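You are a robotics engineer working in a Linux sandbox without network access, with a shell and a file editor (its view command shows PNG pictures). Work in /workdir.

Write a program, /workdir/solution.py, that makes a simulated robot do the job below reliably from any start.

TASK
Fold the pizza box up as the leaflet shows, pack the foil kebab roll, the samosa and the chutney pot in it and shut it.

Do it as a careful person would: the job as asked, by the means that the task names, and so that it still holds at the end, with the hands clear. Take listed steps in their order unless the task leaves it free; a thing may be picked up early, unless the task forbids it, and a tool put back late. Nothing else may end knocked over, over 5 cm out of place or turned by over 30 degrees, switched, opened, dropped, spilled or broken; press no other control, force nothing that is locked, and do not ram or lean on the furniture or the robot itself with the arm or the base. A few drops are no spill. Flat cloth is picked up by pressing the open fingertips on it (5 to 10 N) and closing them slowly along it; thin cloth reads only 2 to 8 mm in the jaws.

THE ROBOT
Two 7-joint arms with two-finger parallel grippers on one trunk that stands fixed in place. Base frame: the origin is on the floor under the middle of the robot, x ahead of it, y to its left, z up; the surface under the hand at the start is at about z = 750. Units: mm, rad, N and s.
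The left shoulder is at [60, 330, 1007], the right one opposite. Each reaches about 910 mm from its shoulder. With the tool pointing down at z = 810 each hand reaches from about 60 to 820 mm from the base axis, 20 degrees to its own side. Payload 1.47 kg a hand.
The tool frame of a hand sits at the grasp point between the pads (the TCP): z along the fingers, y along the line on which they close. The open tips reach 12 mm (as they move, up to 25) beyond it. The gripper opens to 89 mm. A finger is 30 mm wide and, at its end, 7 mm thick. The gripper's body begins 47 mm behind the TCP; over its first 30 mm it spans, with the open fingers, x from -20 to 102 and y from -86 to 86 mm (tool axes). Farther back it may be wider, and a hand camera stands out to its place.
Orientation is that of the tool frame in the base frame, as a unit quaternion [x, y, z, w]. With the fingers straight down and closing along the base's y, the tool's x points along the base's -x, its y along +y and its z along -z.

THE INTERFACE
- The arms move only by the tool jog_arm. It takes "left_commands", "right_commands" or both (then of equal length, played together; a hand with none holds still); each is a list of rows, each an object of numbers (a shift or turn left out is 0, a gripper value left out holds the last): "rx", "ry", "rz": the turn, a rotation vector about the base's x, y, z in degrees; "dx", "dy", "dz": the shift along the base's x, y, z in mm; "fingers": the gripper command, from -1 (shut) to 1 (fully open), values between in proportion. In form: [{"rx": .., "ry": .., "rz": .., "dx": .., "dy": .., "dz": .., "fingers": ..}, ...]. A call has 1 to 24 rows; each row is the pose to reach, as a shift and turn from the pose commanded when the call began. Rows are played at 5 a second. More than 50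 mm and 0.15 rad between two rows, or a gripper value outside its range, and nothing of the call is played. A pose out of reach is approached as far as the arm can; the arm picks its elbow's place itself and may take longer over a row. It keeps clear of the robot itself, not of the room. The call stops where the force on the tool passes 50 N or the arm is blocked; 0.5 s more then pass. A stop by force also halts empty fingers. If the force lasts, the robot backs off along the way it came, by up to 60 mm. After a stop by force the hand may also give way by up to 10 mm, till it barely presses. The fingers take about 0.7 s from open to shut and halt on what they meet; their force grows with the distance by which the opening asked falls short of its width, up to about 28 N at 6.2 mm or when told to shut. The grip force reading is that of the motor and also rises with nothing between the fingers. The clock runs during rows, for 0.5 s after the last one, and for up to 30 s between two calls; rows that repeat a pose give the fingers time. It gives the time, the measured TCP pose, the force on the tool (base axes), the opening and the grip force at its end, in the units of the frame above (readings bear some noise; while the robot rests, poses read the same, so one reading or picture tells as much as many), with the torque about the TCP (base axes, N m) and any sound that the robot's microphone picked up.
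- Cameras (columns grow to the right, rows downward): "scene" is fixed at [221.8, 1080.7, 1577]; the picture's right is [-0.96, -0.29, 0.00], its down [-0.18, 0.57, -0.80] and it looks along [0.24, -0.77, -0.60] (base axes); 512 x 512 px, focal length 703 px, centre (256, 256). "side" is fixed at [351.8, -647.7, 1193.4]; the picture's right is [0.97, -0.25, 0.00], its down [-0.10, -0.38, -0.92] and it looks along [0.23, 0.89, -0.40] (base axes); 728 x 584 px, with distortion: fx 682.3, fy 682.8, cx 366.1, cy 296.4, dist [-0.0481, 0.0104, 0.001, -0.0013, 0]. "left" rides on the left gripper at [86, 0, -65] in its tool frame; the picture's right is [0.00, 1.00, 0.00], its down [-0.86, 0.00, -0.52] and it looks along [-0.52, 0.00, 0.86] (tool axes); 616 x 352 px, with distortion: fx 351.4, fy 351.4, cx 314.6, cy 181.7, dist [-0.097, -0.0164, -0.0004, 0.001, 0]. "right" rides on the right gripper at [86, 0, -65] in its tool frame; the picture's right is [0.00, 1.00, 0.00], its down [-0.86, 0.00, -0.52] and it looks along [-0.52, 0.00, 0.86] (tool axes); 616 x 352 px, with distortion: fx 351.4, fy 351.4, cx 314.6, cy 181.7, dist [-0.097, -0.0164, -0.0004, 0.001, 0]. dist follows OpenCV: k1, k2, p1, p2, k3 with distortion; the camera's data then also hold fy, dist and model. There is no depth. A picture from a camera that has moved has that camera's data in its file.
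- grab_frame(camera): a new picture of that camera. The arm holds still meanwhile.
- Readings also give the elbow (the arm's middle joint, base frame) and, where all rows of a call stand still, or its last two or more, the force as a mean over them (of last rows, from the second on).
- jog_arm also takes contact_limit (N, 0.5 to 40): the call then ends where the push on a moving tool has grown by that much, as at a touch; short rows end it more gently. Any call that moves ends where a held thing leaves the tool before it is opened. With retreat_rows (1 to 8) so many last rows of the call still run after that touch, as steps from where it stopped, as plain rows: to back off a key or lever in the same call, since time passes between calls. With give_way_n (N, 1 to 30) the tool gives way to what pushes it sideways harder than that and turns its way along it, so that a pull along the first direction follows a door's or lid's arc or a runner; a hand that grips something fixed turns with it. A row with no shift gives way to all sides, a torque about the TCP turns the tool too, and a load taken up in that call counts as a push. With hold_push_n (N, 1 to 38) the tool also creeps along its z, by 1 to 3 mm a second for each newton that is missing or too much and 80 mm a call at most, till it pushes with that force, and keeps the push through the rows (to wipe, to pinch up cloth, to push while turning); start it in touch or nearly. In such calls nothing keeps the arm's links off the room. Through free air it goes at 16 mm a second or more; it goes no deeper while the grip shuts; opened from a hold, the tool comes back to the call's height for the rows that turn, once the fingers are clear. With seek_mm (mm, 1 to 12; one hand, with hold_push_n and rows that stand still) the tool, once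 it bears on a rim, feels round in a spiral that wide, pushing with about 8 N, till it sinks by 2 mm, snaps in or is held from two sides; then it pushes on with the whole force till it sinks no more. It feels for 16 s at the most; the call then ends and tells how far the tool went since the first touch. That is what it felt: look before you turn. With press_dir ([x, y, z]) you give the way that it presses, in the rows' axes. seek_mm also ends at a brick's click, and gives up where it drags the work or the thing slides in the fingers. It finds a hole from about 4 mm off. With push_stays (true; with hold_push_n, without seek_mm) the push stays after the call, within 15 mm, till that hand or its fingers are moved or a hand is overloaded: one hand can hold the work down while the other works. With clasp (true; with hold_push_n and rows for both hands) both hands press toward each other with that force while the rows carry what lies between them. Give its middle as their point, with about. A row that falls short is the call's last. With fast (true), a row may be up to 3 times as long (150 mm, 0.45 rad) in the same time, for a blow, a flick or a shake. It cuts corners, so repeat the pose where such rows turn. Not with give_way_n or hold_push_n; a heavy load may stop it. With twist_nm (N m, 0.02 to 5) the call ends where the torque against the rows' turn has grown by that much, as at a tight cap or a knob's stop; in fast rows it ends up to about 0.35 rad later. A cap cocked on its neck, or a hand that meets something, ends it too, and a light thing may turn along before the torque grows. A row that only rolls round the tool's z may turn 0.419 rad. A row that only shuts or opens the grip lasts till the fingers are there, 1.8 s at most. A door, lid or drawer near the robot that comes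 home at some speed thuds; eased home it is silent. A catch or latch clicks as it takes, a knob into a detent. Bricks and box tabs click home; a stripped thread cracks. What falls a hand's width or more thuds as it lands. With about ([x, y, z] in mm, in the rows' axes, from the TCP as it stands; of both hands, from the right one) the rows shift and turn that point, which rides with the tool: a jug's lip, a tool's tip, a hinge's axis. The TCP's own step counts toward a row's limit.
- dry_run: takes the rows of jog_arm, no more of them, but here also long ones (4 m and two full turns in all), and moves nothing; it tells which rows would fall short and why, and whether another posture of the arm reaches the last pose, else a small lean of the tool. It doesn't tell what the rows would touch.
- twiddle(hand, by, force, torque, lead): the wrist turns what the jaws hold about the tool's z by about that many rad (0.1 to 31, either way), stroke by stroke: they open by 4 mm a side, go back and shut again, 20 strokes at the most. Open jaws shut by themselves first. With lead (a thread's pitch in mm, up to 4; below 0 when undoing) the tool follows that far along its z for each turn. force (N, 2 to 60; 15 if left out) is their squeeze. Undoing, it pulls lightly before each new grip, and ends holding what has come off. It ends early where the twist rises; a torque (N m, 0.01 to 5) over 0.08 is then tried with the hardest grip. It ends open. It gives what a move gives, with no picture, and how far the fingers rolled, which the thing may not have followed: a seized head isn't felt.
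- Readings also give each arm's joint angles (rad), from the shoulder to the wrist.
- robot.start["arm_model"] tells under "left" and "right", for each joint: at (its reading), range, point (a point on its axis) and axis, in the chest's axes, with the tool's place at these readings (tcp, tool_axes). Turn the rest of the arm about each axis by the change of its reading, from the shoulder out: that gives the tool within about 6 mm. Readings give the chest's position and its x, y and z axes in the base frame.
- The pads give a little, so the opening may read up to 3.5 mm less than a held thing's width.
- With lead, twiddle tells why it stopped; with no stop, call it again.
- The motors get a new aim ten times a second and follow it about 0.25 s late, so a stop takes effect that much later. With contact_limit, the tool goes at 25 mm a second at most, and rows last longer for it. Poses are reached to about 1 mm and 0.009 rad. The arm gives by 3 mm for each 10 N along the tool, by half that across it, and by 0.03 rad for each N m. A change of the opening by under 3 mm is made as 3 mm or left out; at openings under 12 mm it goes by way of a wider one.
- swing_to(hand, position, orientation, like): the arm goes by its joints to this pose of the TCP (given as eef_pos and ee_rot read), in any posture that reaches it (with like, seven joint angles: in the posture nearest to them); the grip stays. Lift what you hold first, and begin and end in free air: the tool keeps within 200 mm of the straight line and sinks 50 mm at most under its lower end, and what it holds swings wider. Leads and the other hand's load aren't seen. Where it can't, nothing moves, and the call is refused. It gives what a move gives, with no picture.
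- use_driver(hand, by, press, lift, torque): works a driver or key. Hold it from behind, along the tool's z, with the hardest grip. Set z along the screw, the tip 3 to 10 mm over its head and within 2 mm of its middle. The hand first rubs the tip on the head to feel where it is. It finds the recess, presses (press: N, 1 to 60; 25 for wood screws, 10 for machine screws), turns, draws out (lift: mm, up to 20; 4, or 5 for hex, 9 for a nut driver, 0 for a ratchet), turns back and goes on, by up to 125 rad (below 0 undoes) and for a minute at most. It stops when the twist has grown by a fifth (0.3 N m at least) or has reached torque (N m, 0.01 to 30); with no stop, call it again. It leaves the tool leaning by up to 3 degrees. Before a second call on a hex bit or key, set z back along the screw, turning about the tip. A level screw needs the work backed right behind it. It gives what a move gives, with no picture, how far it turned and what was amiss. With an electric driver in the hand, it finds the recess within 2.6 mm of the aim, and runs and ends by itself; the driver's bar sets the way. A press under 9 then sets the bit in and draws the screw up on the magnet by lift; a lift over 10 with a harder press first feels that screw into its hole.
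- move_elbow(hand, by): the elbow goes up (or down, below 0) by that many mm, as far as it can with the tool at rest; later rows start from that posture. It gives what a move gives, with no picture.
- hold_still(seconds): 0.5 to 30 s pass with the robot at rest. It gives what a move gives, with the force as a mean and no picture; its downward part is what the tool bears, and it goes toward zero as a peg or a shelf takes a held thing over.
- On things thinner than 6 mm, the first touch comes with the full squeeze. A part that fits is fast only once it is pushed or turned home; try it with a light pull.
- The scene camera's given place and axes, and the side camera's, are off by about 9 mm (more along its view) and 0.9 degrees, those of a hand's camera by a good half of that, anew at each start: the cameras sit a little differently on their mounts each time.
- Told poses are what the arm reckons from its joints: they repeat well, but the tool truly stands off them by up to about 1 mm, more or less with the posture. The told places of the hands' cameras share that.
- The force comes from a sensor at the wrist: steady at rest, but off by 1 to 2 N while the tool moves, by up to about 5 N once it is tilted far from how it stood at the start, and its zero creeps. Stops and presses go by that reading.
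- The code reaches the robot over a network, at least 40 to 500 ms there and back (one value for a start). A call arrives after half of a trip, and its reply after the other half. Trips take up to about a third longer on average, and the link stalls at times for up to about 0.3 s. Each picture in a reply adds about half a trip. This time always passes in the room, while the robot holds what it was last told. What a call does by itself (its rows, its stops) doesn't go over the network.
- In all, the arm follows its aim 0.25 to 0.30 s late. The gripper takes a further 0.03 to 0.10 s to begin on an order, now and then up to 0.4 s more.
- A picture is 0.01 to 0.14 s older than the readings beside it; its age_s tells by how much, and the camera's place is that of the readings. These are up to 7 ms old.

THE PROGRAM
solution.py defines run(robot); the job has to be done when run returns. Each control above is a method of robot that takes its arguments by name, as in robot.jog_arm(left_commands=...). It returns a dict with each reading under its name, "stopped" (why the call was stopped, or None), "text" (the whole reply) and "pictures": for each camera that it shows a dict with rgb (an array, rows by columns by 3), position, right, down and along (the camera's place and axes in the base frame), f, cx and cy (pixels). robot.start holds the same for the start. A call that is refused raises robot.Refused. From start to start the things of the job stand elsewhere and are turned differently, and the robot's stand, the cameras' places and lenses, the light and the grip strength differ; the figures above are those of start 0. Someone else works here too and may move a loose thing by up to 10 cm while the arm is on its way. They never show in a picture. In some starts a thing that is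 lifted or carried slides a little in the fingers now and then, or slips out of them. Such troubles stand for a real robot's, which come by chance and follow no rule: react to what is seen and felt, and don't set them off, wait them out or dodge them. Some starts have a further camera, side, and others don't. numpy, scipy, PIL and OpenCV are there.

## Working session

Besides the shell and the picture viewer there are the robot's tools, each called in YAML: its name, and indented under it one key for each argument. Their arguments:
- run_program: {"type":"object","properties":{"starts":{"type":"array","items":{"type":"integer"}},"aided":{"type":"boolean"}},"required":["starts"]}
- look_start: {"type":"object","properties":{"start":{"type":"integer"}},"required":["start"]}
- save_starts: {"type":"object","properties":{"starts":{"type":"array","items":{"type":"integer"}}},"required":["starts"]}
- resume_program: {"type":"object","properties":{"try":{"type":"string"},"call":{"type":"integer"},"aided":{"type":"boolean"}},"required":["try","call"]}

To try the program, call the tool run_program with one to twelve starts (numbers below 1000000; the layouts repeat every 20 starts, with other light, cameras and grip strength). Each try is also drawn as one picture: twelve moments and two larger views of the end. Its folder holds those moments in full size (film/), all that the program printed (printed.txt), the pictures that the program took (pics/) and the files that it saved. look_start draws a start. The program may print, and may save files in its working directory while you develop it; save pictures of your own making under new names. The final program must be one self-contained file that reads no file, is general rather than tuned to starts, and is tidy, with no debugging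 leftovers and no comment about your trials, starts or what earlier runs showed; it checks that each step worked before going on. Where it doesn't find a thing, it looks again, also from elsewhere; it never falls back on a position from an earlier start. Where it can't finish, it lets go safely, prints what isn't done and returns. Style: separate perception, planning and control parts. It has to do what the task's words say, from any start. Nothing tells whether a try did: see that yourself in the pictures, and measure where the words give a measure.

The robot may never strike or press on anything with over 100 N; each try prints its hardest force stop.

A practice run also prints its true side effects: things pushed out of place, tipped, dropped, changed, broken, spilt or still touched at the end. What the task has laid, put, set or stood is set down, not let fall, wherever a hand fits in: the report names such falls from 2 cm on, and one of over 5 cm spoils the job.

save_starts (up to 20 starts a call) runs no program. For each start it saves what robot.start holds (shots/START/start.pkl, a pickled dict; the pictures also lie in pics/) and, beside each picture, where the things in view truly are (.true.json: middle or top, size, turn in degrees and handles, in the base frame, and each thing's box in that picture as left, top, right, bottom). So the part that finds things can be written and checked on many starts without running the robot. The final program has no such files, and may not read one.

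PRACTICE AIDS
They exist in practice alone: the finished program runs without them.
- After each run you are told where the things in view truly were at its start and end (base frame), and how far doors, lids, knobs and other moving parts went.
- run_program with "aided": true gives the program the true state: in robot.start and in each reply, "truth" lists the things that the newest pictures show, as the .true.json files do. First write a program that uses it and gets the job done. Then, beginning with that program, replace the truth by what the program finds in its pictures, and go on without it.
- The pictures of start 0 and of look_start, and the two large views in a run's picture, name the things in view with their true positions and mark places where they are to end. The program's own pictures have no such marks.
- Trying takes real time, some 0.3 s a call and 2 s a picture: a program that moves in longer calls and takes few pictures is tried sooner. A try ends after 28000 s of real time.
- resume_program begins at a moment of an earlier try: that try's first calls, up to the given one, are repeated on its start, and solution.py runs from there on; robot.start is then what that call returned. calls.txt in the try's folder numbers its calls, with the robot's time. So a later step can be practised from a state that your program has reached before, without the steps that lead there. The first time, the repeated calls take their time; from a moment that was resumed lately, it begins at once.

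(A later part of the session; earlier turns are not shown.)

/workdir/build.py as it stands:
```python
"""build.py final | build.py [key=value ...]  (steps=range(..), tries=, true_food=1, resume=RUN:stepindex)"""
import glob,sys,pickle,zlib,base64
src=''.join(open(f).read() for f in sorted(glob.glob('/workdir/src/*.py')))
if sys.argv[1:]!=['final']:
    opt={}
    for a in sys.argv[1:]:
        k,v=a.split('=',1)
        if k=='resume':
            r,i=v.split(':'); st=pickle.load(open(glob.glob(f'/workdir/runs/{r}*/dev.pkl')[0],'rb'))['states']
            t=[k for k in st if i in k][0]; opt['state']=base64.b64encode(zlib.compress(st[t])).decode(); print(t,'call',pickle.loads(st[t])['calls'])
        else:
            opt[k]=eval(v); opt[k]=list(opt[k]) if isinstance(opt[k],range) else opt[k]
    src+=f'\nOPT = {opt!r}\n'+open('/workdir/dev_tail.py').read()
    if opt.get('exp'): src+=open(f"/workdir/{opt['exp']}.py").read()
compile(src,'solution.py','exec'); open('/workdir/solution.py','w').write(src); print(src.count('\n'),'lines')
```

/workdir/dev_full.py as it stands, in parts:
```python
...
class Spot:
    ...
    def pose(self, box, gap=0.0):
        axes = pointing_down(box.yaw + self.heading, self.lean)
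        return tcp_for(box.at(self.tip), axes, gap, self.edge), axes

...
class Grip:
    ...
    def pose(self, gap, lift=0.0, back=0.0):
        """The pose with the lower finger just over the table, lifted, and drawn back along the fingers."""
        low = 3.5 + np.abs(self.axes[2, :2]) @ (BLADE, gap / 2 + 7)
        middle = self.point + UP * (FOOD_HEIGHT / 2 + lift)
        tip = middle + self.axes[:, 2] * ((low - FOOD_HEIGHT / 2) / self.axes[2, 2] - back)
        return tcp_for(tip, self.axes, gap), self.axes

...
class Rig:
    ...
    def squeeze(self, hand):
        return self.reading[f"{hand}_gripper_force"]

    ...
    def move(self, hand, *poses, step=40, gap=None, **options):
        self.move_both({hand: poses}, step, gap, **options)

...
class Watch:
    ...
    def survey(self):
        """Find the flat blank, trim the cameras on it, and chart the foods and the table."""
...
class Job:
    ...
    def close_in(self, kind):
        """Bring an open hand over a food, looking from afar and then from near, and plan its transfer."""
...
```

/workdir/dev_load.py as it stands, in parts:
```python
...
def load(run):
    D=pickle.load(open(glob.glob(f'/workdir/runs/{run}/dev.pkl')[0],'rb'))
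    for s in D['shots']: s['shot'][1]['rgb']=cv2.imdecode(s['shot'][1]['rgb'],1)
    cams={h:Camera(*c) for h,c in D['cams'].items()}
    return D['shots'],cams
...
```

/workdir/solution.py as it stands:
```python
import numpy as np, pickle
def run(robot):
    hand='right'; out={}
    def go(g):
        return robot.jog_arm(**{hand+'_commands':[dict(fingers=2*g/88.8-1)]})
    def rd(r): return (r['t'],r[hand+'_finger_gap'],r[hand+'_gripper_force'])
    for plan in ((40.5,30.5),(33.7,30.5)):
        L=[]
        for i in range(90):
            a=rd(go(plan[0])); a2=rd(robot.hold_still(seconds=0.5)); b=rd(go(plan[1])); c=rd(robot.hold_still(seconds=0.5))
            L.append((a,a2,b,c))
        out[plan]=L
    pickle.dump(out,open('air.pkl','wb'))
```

run_program:
  starts: [139,57]
  aided: true

```text
start 139: the program ran to its end; ended at 900 s after 720 calls; force stops 0; side effects: none; picture: runs/127_start139/film.png
truly, at the start (base frame, mm): pizza box middle [465.0, 43.0, 751.0], turned 25.0 degrees; foil kebab roll middle [687.0, 94.0, 764.0], turned -80.0 degrees; pizza box inside top [464.0, 44.0, 753.0], turned 25.0 degrees; samosa middle [614.0, 278.0, 764.0], turned 127.0 degrees; chutney pot middle [689.0, -121.0, 764.0], turned -179.0 degrees; pizza box right back ear middle [519.0, 204.0, 751.0], turned to 0.0 degrees (shut 90.0, open 0.0); pizza box right lid wing middle [457.0, 310.0, 751.0], turned to 0.0 degrees (shut 90.0, open 0.0); pizza box left front ear middle [410.0, -118.0, 751.0], turned to -0.0 degrees (shut 90.0, open 0.0); pizza box back wall middle [412.0, 154.0, 751.0], turned to -0.0 degrees (shut 90.0, open 0.0); pizza box front wall middle [517.0, -69.0, 751.0], turned to -0.0 degrees (shut 90.0, open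 0.0); pizza box wall top middle [530.0, -96.0, 751.0], turned to -0.0 degrees (shut 90.0, open 0.0); pizza box lid middle [361.0, 261.0, 751.0], turned to 0.0 degrees (shut 90.0, open 0.0); pizza box inner wall middle [543.0, -122.0, 751.0], turned to -0.0 degrees (shut 90.0, open 0.0); toothpick holder middle [379.0, -211.0, 764.0], turned -46.0 degrees; pizza box left side middle [358.0, -8.0, 751.0], turned to 0.0 degrees (shut 90.0, open 0.0); holder cap middle [355.0, -234.0, 764.0], turned -49.0 degrees
truly, at the end (base frame, mm): pizza box middle [465.0, 43.0, 751.0], turned 25.0 degrees; foil kebab roll middle [687.0, 94.0, 764.0], turned -80.0 degrees; pizza box inside top [464.0, 44.0, 753.0], turned 25.0 degrees; samosa middle [614.0, 278.0, 764.0], turned 127.0 degrees; chutney pot middle [689.0, -121.0, 764.0], turned -179.0 degrees; pizza box right back ear middle [519.0, 204.0, 751.0], turned to 0.0 degrees (shut 90.0, open 0.0); pizza box right lid wing middle [457.0, 310.0, 751.0], turned to 0.0 degrees (shut 90.0, open 0.0); pizza box left front ear middle [410.0, -118.0, 751.0], turned to -0.0 degrees (shut 90.0, open 0.0); pizza box back wall middle [412.0, 154.0, 751.0], turned to -0.0 degrees (shut 90.0, open 0.0); pizza box front wall middle [517.0, -69.0, 751.0], turned to -0.0 degrees (shut 90.0, open 0.0); pizza box wall top middle [530.0, -96.0, 751.0], turned to -0.0 degrees (shut 90.0, open 0.0); pizza box lid middle [361.0, 261.0, 751.0], turned to 0.0 degrees (shut 90.0, open 0.0); pizza box inner wall middle [543.0, -122.0, 751.0], turned to -0.0 degrees (shut 90.0, open 0.0); toothpick holder middle [379.0, -211.0, 764.0], turned -46.0 degrees; pizza box left side middle [358.0, -8.0, 751.0], turned to 0.0 degrees (shut 90.0, open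 0.0); holder cap middle [355.0, -234.0, 764.0], turned -49.0 degrees
truly, parts that move: pizza box right back ear turns from 90 (shut) to 0 (open) degrees: 0 at the start, 0 to 0 on the way, 0 at the end; pizza box right lid wing turns from 90 (shut) to 0 (open) degrees: 0 at the start, 0 to 0 on the way, 0 at the end; pizza box left front ear turns from 90 (shut) to 0 (open) degrees: -0 at the start, -0 to -0 on the way, -0 at the end; pizza box back wall turns from 90 (shut) to 0 (open) degrees: -0 at the start, -0 to -0 on the way, -0 at the end; pizza box front wall turns from 90 (shut) to 0 (open) degrees: -0 at the start, -0 to -0 on the way, -0 at the end; pizza box wall top turns from 90 (shut) to 0 (open) degrees: -0 at the start, -0 to -0 on the way, -0 at the end; pizza box lid turns from 90 (shut) to 0 (open) degrees: 0 at the start, 0 to 0 on the way, 0 at the end; pizza box inner wall turns from 90 (shut) to 0 (open) degrees: -0 at the start, -0 to -0 on the way, -0 at the end

start 57: the program ran to its end; ended at 728 s after 720 calls; force stops 0; side effects: none; picture: runs/127_start57/film.png
truly, at the start (base frame, mm): pizza box middle [481.0, 61.0, 751.0], turned 13.0 degrees; foil kebab roll middle [668.0, 46.0, 764.0], turned -98.0 degrees; pizza box inside top [481.0, 63.0, 753.0], turned 13.0 degrees; samosa middle [663.0, 188.0, 764.0], turned 109.0 degrees; chutney pot middle [646.0, -177.0, 764.0], turned 106.0 degrees; pizza box lid middle [427.0, 296.0, 751.0], turned to 0.0 degrees (shut 90.0, open 0.0); pizza box back wall middle [454.0, 181.0, 751.0], turned to 0.0 degrees (shut 90.0, open 0.0); pizza box right lid wing middle [532.0, 324.0, 751.0], turned to 0.0 degrees (shut 90.0, open 0.0); pizza box right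 back ear middle [569.0, 207.0, 751.0], turned to 0.0 degrees (shut 90.0, open 0.0); pizza box left lid wing middle [321.0, 276.0, 751.0], turned to 0.0 degrees (shut 90.0, open 0.0); pizza box left back ear middle [339.0, 154.0, 751.0], turned to 0.0 degrees (shut 90.0, open 0.0); pizza box lid flap middle [402.0, 407.0, 751.0], turned to 0.0 degrees (shut 90.0, open 0.0); tumbler middle [630.0, 395.0, 796.0], turned -90.0 degrees; toothpick holder middle [379.0, -261.0, 764.0], turned -46.0 degrees; pizza box right side middle [596.0, 88.0, 751.0], turned to -0.0 degrees (shut 90.0, open 0.0); holder cap middle [354.0, -284.0, 764.0], turned -49.0 degrees
truly, at the end (base frame, mm): pizza box middle [481.0, 61.0, 751.0], turned 13.0 degrees; foil kebab roll middle [668.0, 46.0, 764.0], turned -98.0 degrees; pizza box inside top [481.0, 63.0, 753.0], turned 13.0 degrees; samosa middle [663.0, 188.0, 764.0], turned 109.0 degrees; chutney pot middle [646.0, -177.0, 764.0], turned 106.0 degrees; pizza box lid middle [427.0, 296.0, 751.0], turned to 0.0 degrees (shut 90.0, open 0.0); pizza box back wall middle [454.0, 181.0, 751.0], turned to 0.0 degrees (shut 90.0, open 0.0); pizza box right lid wing middle [532.0, 324.0, 751.0], turned to 0.0 degrees (shut 90.0, open 0.0); pizza box right back ear middle [569.0, 207.0, 751.0], turned to 0.0 degrees (shut 90.0, open 0.0); pizza box left lid wing middle [321.0, 276.0, 751.0], turned to 0.0 degrees (shut 90.0, open 0.0); pizza box left back ear middle [339.0, 154.0, 751.0], turned to 0.0 degrees (shut 90.0, open 0.0); pizza box lid flap middle [402.0, 407.0, 751.0], turned to 0.0 degrees (shut 90.0, open 0.0); tumbler middle [630.0, 395.0, 796.0], turned -90.0 degrees; toothpick holder middle [379.0, -261.0, 764.0],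 turned -46.0 degrees; pizza box right side middle [596.0, 88.0, 751.0], turned to -0.0 degrees (shut 90.0, open 0.0); holder cap middle [354.0, -284.0, 764.0], turned -49.0 degrees
truly, parts that move: pizza box lid turns from 90 (shut) to 0 (open) degrees: 0 at the start, 0 to 0 on the way, 0 at the end; pizza box back wall turns from 90 (shut) to 0 (open) degrees: 0 at the start, 0 to 0 on the way, 0 at the end; pizza box right lid wing turns from 90 (shut) to 0 (open) degrees: 0 at the start, 0 to 0 on the way, 0 at the end; pizza box right back ear turns from 90 (shut) to 0 (open) degrees: 0 at the start, 0 to 0 on the way, 0 at the end; pizza box left lid wing turns from 90 (shut) to 0 (open) degrees: 0 at the start, 0 to 0 on the way, 0 at the end; pizza box left back ear turns from 90 (shut) to 0 (open) degrees: 0 at the start, 0 to 0 on the way, 0 at the end; pizza box lid flap turns from 90 (shut) to 0 (open) degrees: 0 at the start, 0 to 0 on the way, 0 at the end; pizza box right side turns from 90 (shut) to 0 (open) degrees: -0 at the start, -0 to -0 on the way, -0 at the end
```

```bash
cd /workdir && cat > t36.py <<'E'
import pickle,glob,sys,numpy as np,collections
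for d in sorted(glob.glob(f'runs/{sys.argv[1]}_*')):
    out=pickle.load(open(d+'/air.pkl','rb'))
    for plan,L in out.items():
        L=np.array(L); print(d,plan)
        print(' open', sorted(collections.Counter(map(float,L[:,1,1])).items()))
        print(' end ', sorted(collections.Counter(map(float,L[:,2,1])).items()))
        print(' late', sorted(collections.Counter(map(float,L[:,3,1])).items()))
        print(' dur ', sorted(collections.Counter(map(float,(L[:,2,0]-L[:,1,0]).round(1))).items()))
        print(' odd ', ' '.join(f"{l[1,1]}>{l[2,1]}/{l[2,2]}({l[2,0]-l[1,0]:.1f})>{l[3,1]}/{l[3,2]}" for l in L if abs(l[2,1]-plan[1])>0.9 or abs(l[3,1]-plan[1])>0.9 or l[2,2]>1.5)[:1200])
E
python3 t36.py 127
```

```text
runs/127_start139 (40.5, 30.5)
 open [(40.7, 90)]
 end  [(30.7, 90)]
 late [(30.7, 90)]
 dur  [(1.1, 15), (1.2, 68), (1.3, 1), (1.4, 4), (1.5, 1), (1.6, 1)]
 odd  
runs/127_start139 (33.7, 30.5)
 open [(33.7, 90)]
 end  [(30.7, 90)]
 late [(30.7, 90)]
 dur  [(0.9, 7), (1.0, 28), (1.5, 48), (1.6, 7)]
 odd  
runs/127_start57 (40.5, 30.5)
 open [(40.7, 90)]
 end  [(30.8, 90)]
 late [(30.8, 90)]
 dur  [(0.9, 39), (1.0, 47), (1.1, 1), (1.2, 1), (1.3, 1), (1.4, 1)]
 odd  
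runs/127_start57 (33.7, 30.5)
 open [(33.7, 90)]
 end  [(30.8, 90)]
 late [(30.8, 90)]
 dur  [(0.7, 2), (0.8, 46), (1.2, 1), (1.3, 41)]
 odd  
```

```bash
cd /workdir; cat runs/102_start57/solution.py; python3 - <<'E'
import json,glob
f=glob.glob('/workdir/shots/*/pics/*scene*.true.json')[0]
t=json.load(open(f)); t=t['things'] if isinstance(t,dict) else t
for x in t:
    if not x['name'].startswith('pizza box '): print({k:v for k,v in x.items() if k not in('box',)})
E
```

```text
"""Fold a pizza box from its flat blank, pack three foods in it and shut it.

Parts, in order: geometry, models (box, gripper, arms), perception, planning, control, the job.
Lengths are in mm, forces in N and angles in degrees, but for the arms' joints (rad).
"""
import itertools
from contextlib import suppress
from dataclasses import dataclass, field, replace
from functools import partial

import cv2
import numpy as np
from scipy import ndimage
from scipy.spatial import cKDTree
from scipy.spatial.distance import cdist
from scipy.spatial.transform import Rotation

# ======================================================================================
# Geometry
# ======================================================================================

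TABLE = 750.0
X, Y, UP = np.eye(3)
HANDS = ("left", "right")
SIDE = {"left": 1, "right": -1}
OTHER = {"left": "right", "right": "left"}


class Setback(Exception):
    """A step did not go as it should."""


class Slip(Setback):
    """What a hand carries has shifted in its fingers, or left them."""


class OutOfReach(Setback):
    """An arm could not get to a pose."""


def vec(*values):
    return np.array(values, float)


def norm(v):
    return float(np.linalg.norm(v))


def unit(v):
    return np.asarray(v, float) / norm(v)


def sin(degrees):
    return np.sin(np.radians(degrees))


def cos(degrees):
    return np.cos(np.radians(degrees))


def bearing(x, y):
    return float(np.degrees(np.arctan2(y, x)))


def wrap(degrees, period=360):
    return (degrees + period / 2) % period - period / 2


def turn(axis, degrees):
    return Rotation.from_rotvec(unit(axis) * degrees, degrees=True).as_matrix()


def turn_between(first, second):
    """The rotation vector (rad) that takes the first axes into the second."""
    return Rotation.from_matrix(second @ first.T).as_rotvec()


def along_outline(corners, spacing):
    """Evenly spread points on a closed, anticlockwise outline, and its outward normals there."""
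    points, normals = [], []
    for a, b in zip(corners, np.roll(corners, -1, 0)):
        count = max(1, round(norm(b - a) / spacing))
        points += [a + (b - a) * (i + 0.5) / count for i in range(count)]
        normals += [np.cross(unit(b - a), UP)] * count
    return np.array(points), np.array(normals)


def inside(corners, points):
    """Which of the points lie within a polygon (even-odd rule, first two coordinates)."""
    x, y = points[..., 0, None], points[..., 1, None]
    a, b = corners, np.roll(corners, -1, 0)
    spans = (a[:, 1] > y) != (b[:, 1] > y)
    left_of = ((b[:, 0] - a[:, 0]) * (y - a[:, 1]) > (b[:, 1] - a[:, 1]) * (x - a[:, 0]))
    return (spans & (left_of == (b[:, 1] > a[:, 1]))).sum(-1) % 2 == 1


# ======================================================================================
# Models
# ======================================================================================
# The box's own frame has its origin on the table under the middle of the base, x toward
# the right side and y toward the lid.

CARD = 3.0
SIDE_HINGE, END_HINGE, WALL = 91.5, 96.5, 53.0
EAR_HINGE, LID_HINGE, WING_HINGE, FLAP_HINGE = 93.3, 149.2, 87.0, 332.3


class Panel:
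    """One panel of the blank: its flat outline and the crease on which it hangs."""

    def __init__(self, parent, crease, outward, outline):
        self.parent = parent
        self.crease = vec(*crease, CARD / 2)
        self.outward = vec(*outward, 0)
        corners = np.array([(x, y, CARD / 2) for x, y in outline])
        anticlockwise = np.cross(corners, np.roll(corners, -1, 0))[:, 2].sum() > 0
        self.corners = corners if anticlockwise else corners[::-1]
        self.length = float(((corners - self.crease) @ self.outward).max())
        self.rim, self.rim_normals = along_outline(self.corners, 5)
        self.outline = np.vstack([np.linspace(a, b, 12, endpoint=False)
                                  for a, b in zip(self.corners, np.roll(self.corners, -1, 0))])
        low, high = corners.min(0) + 3, corners.max(0) - 2
        grid = np.array([(x, y, CARD / 2) for x in np.arange(low[0], high[0], 9)
                         for y in np.arange(low[1], high[1], 9)])
        self.face = grid[inside(corners, grid)]


def make_panels():
    def both(half):
        return half + [(-x, y) for x, y in reversed(half)]

    panels = {
        "base": Panel(None, (0, 0), (0, 1), both([(SIDE_HINGE, -END_HINGE), (SIDE_HINGE, END_HINGE)])),
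        "front wall": Panel("base", (0, -END_HINGE), (0, -1), both([(93, -END_HINGE), (93, -150)])),
        "wall top": Panel("front wall", (0, -150), (0, -1), both([(88.5, -150), (88.5, -156.5)])),
        "inner wall": Panel("wall top", (0, -156.5), (0, -1), both(
            [(88.5, -156.5), (86, -207.5), (68, -207.5), (67, -209.5), (34, -209.5), (33, -207.5)])),
        "back wall": Panel("base", (0, END_HINGE), (0, 1), both([(93, END_HINGE), (93, LID_HINGE)])),
        "lid": Panel("back wall", (0, LID_HINGE), (0, 1), both([(88, LID_HINGE), (88, FLAP_HINGE)])),
        "flap": Panel("lid", (0, FLAP_HINGE), (0, 1), both([(82, FLAP_HINGE), (70, 378)])),
    }
    side = [(SIDE_HINGE, -EAR_HINGE), (144.5, -EAR_HINGE), (144.5, EAR_HINGE), (SIDE_HINGE, EAR_HINGE)]
    ear = [(95, EAR_HINGE), (143, EAR_HINGE), (143, 132), (133, 152), (95, 152)]
    wing = [(WING_HINGE, 155), (98, 159.5), (107.5, 167), (115.2, 175.5), (122.5, 186.5), (132.4, 207),
            (132.4, 309.5), (WING_HINGE, 327)]
    for name, sx in (("left", -1), ("right", 1)):
        panels[f"{name} side"] = Panel("base", (sx * SIDE_HINGE, 0), (sx, 0), [(sx * x, y) for x, y in side])
        panels[f"{name} wing"] = Panel("lid", (sx * WING_HINGE, 260), (sx, 0), [(sx * x, y) for x, y in wing])
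        for end, sy in (("front", -1), ("back", 1)):
            panels[f"{name} {end} ear"] = Panel(
                f"{name} side", (sx * 119, sy * EAR_HINGE), (0, sy), [(sx * x, sy * y) for x, y in ear])
    return panels


PANELS = make_panels()


@dataclass
class Box:
    """Where the box lies and how far each of its creases is folded."""
    x: float = 0.0
    y: float = 0.0
    yaw: float = 0.0
    folds: dict = field(default_factory=dict)

    @property
    def origin(self):
        return vec(self.x, self.y, TABLE)

    @property
    def axes(self):
        return turn(UP, self.yaw)

    def at(self, point):
        """A point of the box's frame in the base frame."""
        return self.origin + np.asarray(point, float) @ self.axes.T

    def local(self, point):
        return (point - self.origin) @ self.axes

    def fold(self, name):
        return self.folds.get(name, 0.0)

    def folded(self, folds):
        return replace(self, folds={**self.folds, **folds})

    def frames(self):
        """For each panel, the rotation and shift that take its flat points into the base frame."""
        frames = {None: (self.axes, self.origin)}
        for name, panel in PANELS.items():
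            axes, shift = frames[panel.parent]
            hinge = turn(np.cross(panel.outward, UP), self.fold(name))
            frames[name] = axes @ hinge, shift + axes @ (panel.crease - hinge @ panel.crease)
        del frames[None]
        return frames

    def points(self, part, names=PANELS):
        """The "corners", "rim" or "face" points of the named panels, in the base frame."""
        frames = self.frames()
        return {name: getattr(PANELS[name], part) @ frames[name][0].T + frames[name][1] for name in names}

    def cloud(self, names=PANELS):
        return np.vstack([*self.points("rim", names).values(), *self.points("face", names).values()])

    def apart(self, other):
        """How far the base's corners lie from those of the box at another place."""
        corners = PANELS["base"].corners
        return float(np.linalg.norm(self.at(corners) - other.at(corners), axis=1).max())


BLADE = 15.0        # half the width of a finger
OPEN = 88.8
CAMERA_PLACE = vec(86, 0, -65)
CAMERA_AXES = np.column_stack([Y, unit([-0.856, 0, -0.517]), unit([-0.517, 0, 0.856])])
BALL = np.array([unit(v) for v in itertools.product((-1, 0, 1), repeat=3) if any(v)])


def tip_reach(gap):
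    """How far the fingertips reach beyond the TCP at this opening."""
    return float(np.interp(gap, [0, 21.9, 44.7, 66.9, OPEN], [24.1, 25.1, 23.8, 19.3, 12.1]))


def block(xs, ys, zs):
    return np.array(list(itertools.product(xs, ys, zs)), float)


def finger_blocks(gap, grow=0.0):
    """The corners, in the tool's frame, of blocks that enclose the fingers and their links."""
    tip, face = tip_reach(gap) + grow, gap / 2 - grow
    parts = [(BLADE, 7, 0, 40), (10, 14, 10, 45), (BLADE + 3, 27, 38, 75), (BLADE + 3, 42, 66, 100)]
    return [block((-wide - grow, wide + grow), (side * face, side * (face + thick + 2 * grow)), (tip - near, tip - far))
            for wide, thick, near, far in parts for side in (-1, 1)]


def hand_points(gap):
    """Points on the fingers, the gripper's body and the camera, in the tool's frame."""
    fingers = [block(*(np.linspace(low, high, 3) for low, high in zip(corners.min(0), corners.max(0))))
               for corners in finger_blocks(gap)]
    body = block(np.linspace(-35, 35, 4), np.linspace(-50, 50, 6), (-47, -80))
    camera = block((55, 75, 92, 110), (-21, 0, 21), (-62, -90))
    return np.vstack([*fingers, body, camera])


def pointing_down(heading, lean=0.0):
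    """Tool axes with the camera toward the heading, and the hand leaning that way by lean."""
    return turn(UP, heading) @ turn(Y, lean) @ np.diag([1.0, -1, -1])


def tcp_for(point, axes, gap=0.0, edge=0.0):
    """The TCP that puts the fingertips at the point; edge picks a place across the blade."""
    return point - axes @ vec(edge, 0, tip_reach(gap))


class Arm:
    """Kinematics of one arm, from the model that the robot gives."""

    SWIVELS = (0.6, 0.9, 0.3, 1.2, 0.0, -0.4)    # third joint: the elbow stands outward by choice
    WEIGHTS = vec(1, 1, 1, 200, 200, 200)

    def __init__(self, hand, start):
        model, chest = start["arm_model"][hand], vec(*start["chest position"])
        self.side = SIDE[hand]
        self.home = vec(*model["at"])
        self.limits = np.array(model["range"])
        self.limits[1, 0] = -1.45       # leaning farther back, a folded arm meets itself
        self.pivots = np.array(model["point"]) + chest
        self.axes = np.array([unit(axis) for axis in model["axis"]])
        self.tcp = model["tcp"] + chest
        self.tool = Rotation.from_matrix(np.transpose(model["tool_axes"])).as_matrix()
        self.shoulder = self.pivots[0]

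    def forward(self, joints):
        """The TCP, the tool's axes, and each joint's place and axis."""
        turns = Rotation.from_rotvec(self.axes * (joints - self.home)[:, None]).as_matrix()
        rotation, shift, places, axes = np.eye(3), np.zeros(3), [], []
        for step, pivot, axis in zip(turns, self.pivots, self.axes):
            places.append(rotation @ pivot + shift)
            axes.append(rotation @ axis)
            shift, rotation = shift + rotation @ (pivot - step @ pivot), rotation @ step
        return rotation @ self.tcp + shift, rotation @ self.tool, np.array(places), np.array(axes)

    def solve(self, position, tool, swivel):
        """Joints for a tool pose with the third joint at swivel, or None."""
        away = position - self.shoulder
        azimuth = np.arctan2(away[1], away[0])
        joints = vec(-self.side * azimuth - swivel, 0.3, swivel, 1.6, 0, 1.3, 0)
        spin = turn_between(self.forward(joints)[1], tool)
        joints[6] = spin @ self.forward(joints)[3][6]
        for _ in range(40):
            tcp, now, places, axes = self.forward(joints)
            error = self.WEIGHTS * np.r_[position - tcp, turn_between(now, tool)]
            if norm(error) < 0.5:
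                joints[6] = wrap(joints[6], 2 * np.pi)
                return joints
            jacobian = self.WEIGHTS[:, None] * np.vstack([np.cross(axes, tcp - places).T, axes.T])
            jacobian[:, 2] = 0
            change = jacobian.T @ np.linalg.solve(jacobian @ jacobian.T + 100 * np.eye(6), error)
            joints += change * min(1, 0.3 / np.abs(change).max())
        return None

    def room(self, joints):
        """How far the joints are from the nearest end of their ranges."""
        return np.minimum(joints - self.limits[:, 0], self.limits[:, 1] - joints).min()

    def posture(self, position, tool):
        """Joints for a tool pose that keep clear of the joints' ends, or None."""
        best, most = None, 0.03
        for swivel in self.SWIVELS:
            joints = self.solve(position, tool, swivel)
            if joints is None and swivel == self.SWIVELS[0]:
                break
            room = 0 if joints is None else self.room(joints)
            if room > 0.35:
                return joints
            if room > most:
                best, most = joints, room
        return best

    def links(self, joints):
        """Points along the middles of the upper arm, the forearm and the wrist."""
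        tcp, tool, places, _ = self.forward(joints)
        knots = [*places[[0, 2, 3, 4, 6]], tcp - 85 * tool[:, 2]]
        links = [np.linspace(a, b, 2 + int(norm(b - a) / 20)) for a, b in zip(knots, knots[1:])]
        return links[0], np.vstack(links[1:3]), np.vstack(links[3:])

    def spheres(self, joints):
        """Rows of centre and radius of spheres that enclose the arm and its hand."""
        tcp, tool = self.forward(joints)[:2]
        arm = np.vstack(self.links(joints))
        hand = np.array([(0, 0, 12, 22), (0, 0, -10, 30), (0, 0, -35, 42), (0, 0, -55, 55),
                         (55, 0, -85, 30), (92, 0, -76, 34), (-45, 0, -100, 35)])
        return np.vstack([np.c_[arm, np.full(len(arm), 64)], np.c_[tcp + hand[:, :3] @ tool.T, hand[:, 3]]])


# ======================================================================================
# Perception
# ======================================================================================
# Colours are log ratios, (R/B, G*G/(R*B)), taken against the table's white: shade drops out.

CARD_COLOUR = vec(0.44, 0.11)


def log_colour(rgb):
    r, g, b = np.log(np.asarray(rgb, np.float32) + 1).transpose(2, 0, 1)
    return np.dstack([r - b, 2 * g - r - b])


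def white_of(pictures):
    """The table's colour in a camera: the common colour that has the card's beside it."""
    bin_size, half = 0.01, 100
    rgb = np.vstack([cv2.GaussianBlur(picture["rgb"], (0, 0), 1.5) for picture in pictures])
    colours = log_colour(rgb)[rgb.max(2) > 60]
    edges = (np.arange(-half, half + 2) - 0.5) * bin_size
    counts = ndimage.gaussian_filter(np.histogram2d(*colours.T, bins=(edges, edges))[0], 2)
    paired = counts * ndimage.shift(ndimage.maximum_filter(counts, 5), -CARD_COLOUR / bin_size, order=1)
    return (np.array(np.unravel_index(paired.argmax(), paired.shape)) - half) * bin_size


def sample(image, pixels, outside="constant"):
    """An image's values at (column, row) places."""
< truncated lines 361-1959 >
...ox):
                raise Setback(f"the {kind.name} does not lie in the box")

    def others(self, kind):
        return [food for food in self.watch.foods.values() if food.kind is not kind]

    def make_room(self, kind):
        """Slide a food that is hard to grip to where it is easier."""
        rig, watch = self.rig, self.watch
        for _ in range(3):
            slide = self.planner.slide(watch.foods[kind.name], self.box, self.others(kind))
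            if slide is None:
                return
            press, shift = slide
            rig.bring({press.hand: press.hover(0)})
            food = watch.spot_food(kind, watch.views(press.hand), press.point, 125)
            if food and norm(food.centre - press.point) < 12:
                FoodHandler(rig, press.hand, kind).slide(replace(press, point=food.centre), shift)
                rig.move(press.hand, press.hover(0))
                watch.spot_food(kind, watch.views(press.hand), press.point + shift, 60)

    def transfer(self, kind):
        """Carry a food into the box; if anything is in the way, put it back."""
        self.set_down.discard(kind.name)
        take, put = self.close_in(kind)
        way, height = self.planner.carriage(take, put, self.box)
        handler = FoodHandler(self.rig, take.hand, kind)
        try:
            handler.pick(take)
            handler.carry_along(way, height)
            if self.watch.follow(self.watch.views(OTHER[take.hand])) > 12:
                raise Setback("the box has been moved")
            handler.set_down(put)
            self.set_down.add(kind.name)
        except Setback:
            if self.rig.laden:
                self.rig.rise(take.hand, put.pose(kind.grip, height)[0][2])
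                handler.carry_along([take], height)
                handler.set_down(take)
            raise

    def close_in(self, kind):
        """Bring an open hand over a food, looking from afar and then from near, and plan its transfer."""
        rig, watch = self.rig, self.watch
        others, gap = self.others(kind), kind.wide
        take, put = self.planner.transfer(watch.foods[kind.name], self.box, others)
        low = False
        for _ in range(8):
            if low:
                rig.move(take.hand, take.pose(gap, back=55), gap=gap)
            else:
                rig.bring({take.hand: take.hover(gap)})
            food = watch.spot_food(kind, watch.views(take.hand), take.point, 25 if low else 125)
            if food is None and not low:
                break
            if food is None:
                low = False
                continue
            before = take
            take, put = self.planner.transfer(food, self.box, others, like=take)
            steady = take.hand == before.hand and norm(turn_between(take.axes, before.axes)) < 0.3
            if low and steady and norm(take.point - before.point) < 8:
                return take, put
            low = steady and norm(take.point - before.point) < 40
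        raise Setback(f"the {kind.name} was lost from sight")

    def shut_lid(self):
        rig = self.rig
        if self.box.fold("lid") < 60:
            self.settle_box(CLASP_WORK)
            self.swing_lid_over()
        lookout = Spot("left", (0, -45, HOVER + 40), 0)
        rig.bring({lookout.hand: lookout.pose(self.box)})
        self.watch.follow(self.watch.views(lookout.hand), doubt=["lid"])
        if self.box.fold("lid") < 60:
            raise Setback("the lid sprang open")
        finger = Finger(rig, self.box, lookout.at_height(0))
        finger.go((0, 0, 130))
        finger.zero = rig.force(finger.hand)
        for height in (110, 95, 85, 75, 68, 62, 58, 55, 53, 51):
            finger.go((0, 0, height), step=6)
            if finger.force[2] > 10:
                break
        rig.wait(2.5)
        finger.go((0, 0, 65), step=3)
        rig.move(finger.hand, Spot("left", (110, 0, HOVER), 0).pose(self.box))
        self.watch.expect({"lid": 90})
        self.watch.follow(self.watch.views(finger.hand), doubt=["lid"])
        if self.box.fold("lid") < 86:
            raise Setback("the lid does not stay shut")

    def swing_lid_over(self):
        """Clasp the wings upright between two fingers and carry the lid over until they are inside."""
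        rig, watch = self.rig, self.watch

        def paths(*places):
            return {hand: [clasp_spot(hand, *place).pose(self.box) for place in places] for hand in HANDS}

        def beside(half_width, lift=0.0):
            return self.box.fold("back wall"), self.box.fold("lid"), 140, half_width, lift

        # The right hand comes in from the front, under the left arm.
        rig.bring({"left": clasp_spot("left", *beside(128, 70)).pose(self.box),
                   "right": clasp_spot("right", *CLASP_END, 70, 110).pose(self.box)})
        rig.move_both(paths(beside(128, 70)), 22)
        if watch.follow(watch.views(*HANDS)) > 40:
            raise Setback("the box has been moved")
        rig.move_both(paths(beside(128, 60), beside(128)), 15, contact_limit=7)
        zero = {hand: rig.force(hand) for hand in HANDS}
        rig.move_both(paths(beside(100)), 8)
        rig.move_both(paths(beside(85.5)), 4)
        for stretch in SHUTTING:
            if stretch is not SHUTTING[0]:
                watch.follow(watch.views(*HANDS))
            if any((rig.force(hand) - zero[hand]) @ self.box.axes[:, 0] * SIDE[hand] < 1 for hand in HANDS):
                watch.expect({fold.name: fold.rest for fold in LID_FLAPS})
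                raise Setback("a wing slipped from the fingers")
            watch.lock({"left wing": 90, "right wing": 90, "flap": 100})
            rig.move_both(paths(*stretch), 10)
            watch.expect({"back wall": min(stretch[-1][0] - 5, 88), "lid": stretch[-1][1]})
        rig.move_both(paths((*CLASP_END, 96)), 3)
        rig.move_both(paths((*CLASP_END, 105, 40)))


def run(robot):
    Job(robot).carry_out()

OPT = {'exp': 'e3', 'plans': [(43, 33), (39.5, 36.3, 33.1), (40.5, 30.5)], 'keys': {376: 0, 496: 0, 467: 0, 527: 0, 491: 1, 419: 1, 439: 1, 506: 1, 477: 2, 481: 2, 465: 2}}


# ---- development tail: logging against the truth ----
import pickle, time, traceback, zlib, base64
np.set_printoptions(precision=1, suppress=True, linewidth=200)
DEV = dict(calls=0, truth={}, shots=[], step='', log=open('log.txt', 'w'))
SHORT = {'left side': 'ls', 'right side': 'rs', 'left front ear': 'lfe', 'right front ear': 'rfe', 'left back ear': 'lbe', 'right back ear': 'rbe',
         'front wall': 'fw', 'wall top': 'wt', 'inner wall': 'iw', 'back wall': 'bw', 'lid': 'l', 'flap': 'lf', 'left wing': 'llw', 'right wing': 'rlw'}
def tname(n): return 'pizza box ' + {'flap': 'lid flap', 'left wing': 'left lid wing', 'right wing': 'right lid wing'}.get(n, n)
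def log(*a): print(*a, file=DEV['log'], flush=True)
def tfolds(): return {n: DEV['truth'][tname(n)].get('now') for n in SHORT if tname(n) in DEV['truth']}
def tstate():
    b = DEV['truth'].get('pizza box', {})
    return f"[{b.get('centre')} {b.get('yaw')} " + ' '.join(f"{SHORT[n]}={v:.0f}" for n, v in tfolds().items() if v is not None and abs(v) > .5) + ']'
_call = Rig.call
def call(self, control, **a):
    DEV['calls'] += 1
    try: r = _call(self, control, **a)
    except Setback as e:
        log('  #', DEV['calls'], 'REFUSED', str(e)[:200]); raise
    t = r.get('truth')
    if t: DEV['truth'].update({x['name']: x for x in (t['things'] if isinstance(t, dict) else t)})
    if control not in ('grab_frame', 'dry_run'):
        hs = [h for h in HANDS if h + '_commands' in a or a.get('hand') == h]
        held = [f"({h[0]} F{vec(*r[h+'_ft_force'])})" for h in self.pressing if h not in hs]
        extra = [l for l in r['text'].split('\n') if not l.startswith(('left_', 'right_', 'chest', 't:', 'left joints', 'right joints', 'stops so far'))]
        log('  #', DEV['calls'], round(r['t'], 1), control[:4], *[f"{h[0]} {vec(*r[h+'_eef_pos'])} F{vec(*r[h+'_ft_force'])} g{r[h+'_finger_gap']}/{r[h+'_gripper_force']}" for h in hs], *held, tstate(), *[e[:150] for e in extra])
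    return r
Rig.call = call
_shot = Watch.shot
def shot(self, hand, picture=None):
    s = _shot(self, hand, picture); pic = {**s[1], 'rgb': cv2.imencode('.webp', s[1]['rgb'], [cv2.IMWRITE_WEBP_QUALITY, 101])[1]}
    DEV['shots'].append(dict(n=DEV['calls'], step=DEV['step'], shot=(s[0], pic, *s[2:]), box=(self.box.x, self.box.y, self.box.yaw, dict(self.box.folds)), loose=list(self.loose), truth=dict(DEV['truth'])))
    return s
Watch.shot = shot
_fit = fit_box
def fit_box(views, box, *a, **k):
    b, q = _fit(views, box, *a, **k); t = DEV['truth'].get('pizza box'); tf = tfolds()
    err = f"err {b.x-t['centre'][0]:.1f} {b.y-t['centre'][1]:.1f} {b.yaw-t['yaw']:.1f}" if t else f'{b.x:.1f} {b.y:.1f} {b.yaw:.1f}'
    log(f"FIT {len(DEV['shots'])-1} q={q:.2f} {err}", *[f"{SHORT[n]}={b.fold(n):.0f}/{tf.get(n)}" for n in (a[0] if a else ())])
    return b, q
_food = find_food
def find_food(kind, views, *a):
    f = _food(kind, views, *a); t = DEV['truth'].get(kind.name)
    log(f"FOOD {len(DEV['shots'])-1} {kind.name} s={f.score:.2f} {f.centre[:2]} {f.yaw:.0f}", t and (t['centre'], t['yaw'], t['tilt']))
    if t and OPT.get('true_food'):
        yaw = t['yaw'] + 90 * (kind.name == 'samosa')
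        return Food(kind, vec(*t['centre'][:2], TABLE) - (kind.name == 'samosa') * 6.3 * turn(UP, yaw)[:, 1], yaw)
    return f
def state(job):
    w = job.watch; t = w.table
    return dict(cams={h: (c.white, c.offset) for h, c in w.cameras.items()}, box=(w.box.x, w.box.y, w.box.yaw, w.box.folds), loose=w.loose,
                foods={n: (f.centre, f.yaw) for n, f in w.foods.items()}, aim=job.rig.aim,
                table=t and (t.edge, np.uint8(t.to_clutter == 0), np.uint8(t.to_things == 0)), arm=DEV['arm'], calls=DEV['calls'])
def restore(job, s):
    w = job.watch; K = {k.name: k for k in KINDS}
    w.cameras = {h: Camera(*c) for h, c in s['cams'].items()}; w.box = Box(*s['box']); w.loose = s['loose']
    w.foods = {n: Food(K[n], *f) for n, f in s['foods'].items()}; job.rig.aim = s['aim']
    t = w.table = Table.__new__(Table); t.chart = Chart((150, -600), (950, 800), 2.5); t.edge = s['table'][0]; DEV['calls'] = s['calls']
    t.to_clutter, t.to_things = (np.float32(ndimage.distance_transform_edt(m == 0) * 2.5) for m in s['table'][1:])
_attempt = Job.attempt
def attempt(self, title, step):
    DEV['step'] = title; DEV.setdefault('states', {})[title] = pickle.dumps(state(self))
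    log('STEP', title, 'call', DEV['calls'], 'cpu', round(time.process_time()))
    def logged():
        try: step()
        except Setback as e:
            log('SETBACK', e, 'line', [f.lineno for f in traceback.extract_tb(e.__traceback__)], [f.name for f in traceback.extract_tb(e.__traceback__)]); raise
    ok = _attempt(self, title, logged); log('DONE' if ok else 'FAILED', title, tstate()); return ok
Job.attempt = attempt
def run(robot):
    s = OPT.get('state') and pickle.loads(zlib.decompress(base64.b64decode(OPT['state'])))
    if s: robot.start.update(s['arm'])
    DEV['arm'] = {k: robot.start[k] for k in ('arm_model', 'chest position')}
    job = Job(robot); Job.TRIES = OPT.get('tries', Job.TRIES); steps = job.steps()
    if s: restore(job, s)
    job.steps = lambda: [steps[i] for i in OPT.get('steps', range(len(steps)))]
    if OPT.get('nosettle'): job.settle_box = lambda stage: None
    try: (experiment if OPT.get('exp') else Job.carry_out)(job)
    finally: pickle.dump(dict(shots=DEV['shots'], states=DEV.get('states'), cams=state(job)['cams']), open('dev.pkl', 'wb'))
if OPT.get('drop'):
    _along = FoodHandler.carry_along; DROPPED = set()
    def carry_along(self, grips, height):
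        name = self.kind.name
        if name in DROPPED or len(grips) < 3: return _along(self, grips, height)
        DROPPED.add(name); rng = np.random.default_rng(int(abs(self.rig.reading['t'] * 1000)))
        back = rng.uniform(0, 150); way = grips[1].point - grips[2].point
        at = replace(grips[2], point=grips[2].point + unit(way) * back)
        _along(self, [grips[0], grips[1], at] if back < norm(way) else [grips[0], at], height)
        log('DROPPING', name, round(back)); self.rig.laden = False; self.rig.set_gap(self.hand, self.kind.width + 10); self.rig.wait(1)
        raise Setback('test drop')
    FoodHandler.carry_along = carry_along

def experiment(job):
    import os
    rig = job.rig; job.watch.survey(); kind = KINDS[0]
    key = int(DEV['truth']['pizza box']['centre'][0]); PL = OPT['plans']; plan = PL[OPT['keys'].get(key, key) % len(PL)]
    take, put = job.close_in(kind); hand = take.hand
    rig.move(hand, take.pose(58, back=55), gap=58)
    rig.move(hand, take.pose(58, back=5), step=6, contact_limit=4)
    def gap(g):
        try: rig.set_gap(hand, g)
        except Setback: pass
        return rig.gap(hand), rig.squeeze(hand), rig.reading['t'], '!' * bool(rig.reading['stopped'])
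    rig.laden = True; W = []; out = []
    for i in range(70):
        try: rig.move(hand, take.pose(30.5), gap=plan[0])
        except Setback: pass
        t = rig.reading['t']
        for g in plan[1:]: t0 = rig.reading['t']; a = gap(g)
        rig.wait(0.5); w = (a[0] + a[1] / 0.6 + rig.gap(hand) + rig.squeeze(hand) / 0.6) / 2
        W.append(w); out.append(f"{a[3]}{a[0]}/{a[1]}({a[2]-t0:.1f})")
        if w < 35.0 or max(a[1], rig.squeeze(hand)) > 7: break
        gap(52)
    print('PLAN', plan, 'lean', np.degrees(np.arcsin(take.axes[2, :2])).round(), 'n', len(W), 'w', np.percentile(W[:-1] or W, [0, 50, 100]), round(W[-1], 1), *out[-4:])
    if rig.squeeze(hand) < 1.2 and plan[-1] > 32: print('second', gap(plan[-1] - 3.1))
    z = rig.force(hand)[2]
    try: rig.move(hand, take.pose(30.5, 15), step=6); rig.wait(0.5)
    except Setback as e: print(str(e)[:60])
    print('lift', rig.gap(hand), rig.squeeze(hand), round(rig.force(hand)[2] - z, 1), DEV['truth'][kind.name]['centre'][2])
    rig.laden = False; rig.move(hand, take.pose(30.5), step=6); gap(58); rig.move(hand, take.pose(58, back=55))
{'name': 'pizza box', 'centre': [467.0, 147.0, 751.0], 'size': [183.0, 193.0, 3.0], 'yaw': 5.0, 'tilt': 0, 'foot_top_z': [750.0, 753.0]}
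{'name': 'foil kebab roll', 'centre': [679.0, 23.0, 764.0], 'size': [105.0, 36.0, 28.0], 'yaw': -110.0, 'tilt': 0, 'foot_top_z': [750.0, 778.0]}
{'name': 'samosa', 'centre': [681.0, 179.0, 764.0], 'size': [55.0, 49.0, 29.0], 'yaw': -5.0, 'tilt': 0, 'foot_top_z': [750.0, 779.0]}
{'name': 'chutney pot', 'centre': [599.0, -90.0, 764.0], 'size': [51.0, 51.0, 29.0], 'yaw': -178.0, 'tilt': 0, 'foot_top_z': [750.0, 779.0]}
{'name': 'toothpick holder', 'centre': [379.0, -211.0, 764.0], 'size': [29.0, 29.0, 62.0], 'yaw': -46.0, 'tilt': 90, 'foot_top_z': [750.0, 779.0]}
{'name': 'holder cap', 'centre': [354.0, -234.0, 764.0], 'size': [29.0, 29.0, 11.0], 'yaw': -49.0, 'tilt': 90, 'foot_top_z': [750.0, 779.0]}
{'name': 'peach saucer', 'centre': [545.0, -245.0, 761.0], 'size': [138.0, 138.0, 22.0], 'yaw': -90.0, 'tilt': 0, 'foot_top_z': [750.0, 772.0]}
```

```bash
cd /workdir; cat > e4.py <<'E'

def experiment(job):
    rig = job.rig; job.watch.survey(); kind = KINDS[2]; robot = rig.robot
    take, put = job.close_in(kind); hand = take.hand
    rig.move(hand, take.pose(73, back=55), gap=73)
    rig.move(hand, take.pose(73, back=5), step=6, contact_limit=4)
    rig.move(hand, take.pose(48), gap=60)
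    sign = [1]
    def go(g, moving=False):
        row = dict(fingers=2 * g / 88.8 - 1)
        if moving: row['dz'] = 0.6 * sign[0]; sign[0] *= -1
        t = rig.reading['t']; rig.act('jog_arm', **{hand + '_commands': [row]})
        return f"{'!' * bool(rig.reading['stopped'])}{rig.gap(hand)}/{rig.squeeze(hand)}({rig.reading['t'] - t:.1f})"
    def wait(s=0.5):
        rig.wait(s); return f"{rig.gap(hand)}/{rig.squeeze(hand)}"
    print(go(46), wait()); w = rig.gap(hand)
    for moving in (False, True):
        for e in (-2, -1, -0.5, 0, 0.5, 1, 2, 4):
            for rep in range(2):
                go(w + 10 - e)
                print(moving, e, round(w - e, 1), go(w - e, moving), wait(), wait(), wait(2))
    go(73); rig.move(hand, take.pose(73, back=55))
E
python3 build.py "exp='e4'"
```

```text
2269 lines
```

run_program:
  starts: [139]
  aided: true

```text
start 139: the program ran to its end; ended at 299 s after 187 calls; force stops 0; side effects: none; picture: runs/128_start139/film.png
truly, at the start (base frame, mm): pizza box middle [465.0, 43.0, 751.0], turned 25.0 degrees; foil kebab roll middle [687.0, 94.0, 764.0], turned -80.0 degrees; pizza box inside top [464.0, 44.0, 753.0], turned 25.0 degrees; samosa middle [614.0, 278.0, 764.0], turned 127.0 degrees; chutney pot middle [689.0, -121.0, 764.0], turned -179.0 degrees; pizza box right back ear middle [519.0, 204.0, 751.0], turned to 0.0 degrees (shut 90.0, open 0.0); pizza box right lid wing middle [457.0, 310.0, 751.0], turned to 0.0 degrees (shut 90.0, open 0.0); pizza box left front ear middle [410.0, -118.0, 751.0], turned to -0.0 degrees (shut 90.0, open 0.0); pizza box back wall middle [412.0, 154.0, 751.0], turned to -0.0 degrees (shut 90.0, open 0.0); pizza box front wall middle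 [517.0, -69.0, 751.0], turned to -0.0 degrees (shut 90.0, open 0.0); pizza box wall top middle [530.0, -96.0, 751.0], turned to -0.0 degrees (shut 90.0, open 0.0); pizza box lid middle [361.0, 261.0, 751.0], turned to 0.0 degrees (shut 90.0, open 0.0); pizza box inner wall middle [543.0, -122.0, 751.0], turned to -0.0 degrees (shut 90.0, open 0.0); toothpick holder middle [379.0, -211.0, 764.0], turned -46.0 degrees; pizza box left side middle [358.0, -8.0, 751.0], turned to 0.0 degrees (shut 90.0, open 0.0); holder cap middle [355.0, -234.0, 764.0], turned -49.0 degrees
truly, at the end (base frame, mm): pizza box middle [465.0, 43.0, 751.0], turned 25.0 degrees; foil kebab roll middle [687.0, 94.0, 764.0], turned -80.0 degrees; pizza box inside top [464.0, 44.0, 753.0], turned 25.0 degrees; samosa middle [614.0, 278.0, 764.0], turned 127.0 degrees; chutney pot middle [689.0, -121.0, 764.0], turned -179.0 degrees; pizza box right front ear middle [624.0, -18.0, 751.0], turned to -0.0 degrees (shut 90.0, open 0.0); pizza box inner wall middle [543.0, -122.0, 751.0], turned to -0.0 degrees (shut 90.0, open 0.0); pizza box wall top middle [530.0, -96.0, 751.0], turned to -0.0 degrees (shut 90.0, open 0.0); chicken scrap middle [730.0, -282.0, 765.0], turned -117.0 degrees; chicken bone middle [745.0, -289.0, 766.0], turned -142.0 degrees; pizza box front wall middle [517.0, -69.0, 751.0], turned to -0.0 degrees (shut 90.0, open 0.0); peach saucer middle [545.0, -245.0, 761.0], turned -90.0 degrees; box leaflet middle [839.0, 15.0, 878.0], turned -90.0 degrees; flatbread piece middle [765.0, -292.0, 758.0]; chicken scrap middle [772.0, -295.0, 765.0], turned -105.0 degrees; chicken scrap middle [751.0, -309.0, 767.0], turned -70.0 degrees
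truly, parts that move: pizza box right back ear turns from 90 (shut) to 0 (open) degrees: 0 at the start, 0 to 0 on the way, 0 at the end; pizza box right lid wing turns from 90 (shut) to 0 (open) degrees: 0 at the start, 0 to 0 on the way, 0 at the end; pizza box left front ear turns from 90 (shut) to 0 (open) degrees: -0 at the start, -0 to -0 on the way, -0 at the end; pizza box back wall turns from 90 (shut) to 0 (open) degrees: -0 at the start, -0 to -0 on the way, -0 at the end; pizza box front wall turns from 90 (shut) to 0 (open) degrees: -0 at the start, -0 to -0 on the way, -0 at the end; pizza box wall top turns from 90 (shut) to 0 (open) degrees: -0 at the start, -0 to -0 on the way, -0 at the end; pizza box lid turns from 90 (shut) to 0 (open) degrees: 0 at the start, 0 to 0 on the way, 0 at the end; pizza box inner wall turns from 90 (shut) to 0 (open) degrees: -0 at the start, -0 to -0 on the way, -0 at the end
50.3/18.1(1.4) 50.3/18.3
False -2 52.3 52.5/0.1(1.2) 52.5/0.0 52.5/0.1 52.5/0.0
False -2 52.3 52.5/0.0(1.2) 52.5/0.1 52.5/0.0 52.5/0.1
False -1 51.3 51.1/0.1(1.2) 51.1/0.1 51.1/0.0 51.1/0.0
False -1 51.3 51.1/0.1(1.2) 51.1/0.0 51.1/0.0 51.1/0.0
False -0.5 50.8 51.1/0.1(1.2) 51.1/0.1 51.1/0.1 51.1/0.1
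False -0.5 50.8 51.1/0.0(1.2) 51.1/0.0 51.1/0.0 51.1/0.0
False 0 50.3 50.3/0.3(1.2) 50.3/0.4 50.3/0.7 50.3/0.4
False 0 50.3 50.3/0.5(1.2) 50.3/0.2 50.3/0.4 50.3/0.2
False 0.5 49.8 50.3/1.4(1.2) 50.3/2.0 50.3/1.5 50.3/1.7
False 0.5 49.8 50.3/0.9(1.2) 50.3/1.0 50.3/0.8 50.3/0.5
False 1 49.3 50.3/2.4(1.2) 50.3/2.1 50.3/2.3 50.3/1.6
False 1 49.3 50.3/2.5(1.1) 50.3/2.9 50.3/2.9 50.3/2.9
False 2 48.3 50.3/16.0(1.9) 50.3/16.7 50.3/16.6 50.3/16.5
False 2 48.3 50.3/17.0(1.9) 50.3/17.1 50.3/16.8 50.3/16.7
False 4 46.3 50.3/16.9(1.9) 50.3/16.7 50.3/16.2 50.3/17.3
False 4 46.3 50.3/18.1(1.4) 50.3/18.4 50.3/17.8 50.3/17.7
True -2 52.3 52.5/0.1(1.1) 52.5/0.2 52.5/0.0 52.5/0.1
True -2 52.3 52.5/0.2(1.2) 52.5/0.1 52.5/0.0 52.5/0.1
True -1 51.3 51.1/0.1(1.1) 51.1/0.2 51.1/0.2 51.1/0.2
True -1 51.3 51.1/0.0(1.2) 51.1/0.1 51.1/0.0 51.1/0.1
True -0.5 50.8 51.1/0.1(1.2) 51.1/0.0 51.1/0.0 51.1/0.1
True -0.5 50.8 51.1/0.0(1.2) 51.1/0.1 51.1/0.0 51.1/0.0
True 0 50.3 50.3/0.5(1.2) 50.3/0.0 50.3/0.7 50.3/0.9
True 0 50.3 50.3/0.2(1.2) 50.3/0.3 50.3/0.0 50.3/0.4
True 0.5 49.8 50.3/2.3(1.2) 50.3/2.0 50.3/2.2 50.3/1.7
True 0.5 49.8 50.3/0.7(1.2) 50.3/0.7 50.3/0.7 50.3/1.1
True 1 49.3 50.3/2.3(1.2) 50.3/1.7 50.3/1.8 50.3/1.6
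True 1 49.3 50.3/2.9(1.2) 50.3/2.5 50.3/2.2 50.3/3.3
True 2 48.3 50.3/17.6(1.3) 50.3/17.6 50.3/16.8 50.3/18.0
True 2 48.3 50.3/17.3(1.2) 50.3/17.6 50.3/17.3 50.3/17.2
True 4 46.3 50.3/18.2(1.3) 50.3/18.3 50.3/17.5 50.3/17.9
True 4 46.3 50.3/17.0(1.9) 50.3/16.1 50.3/16.4 50.3/16.3
```

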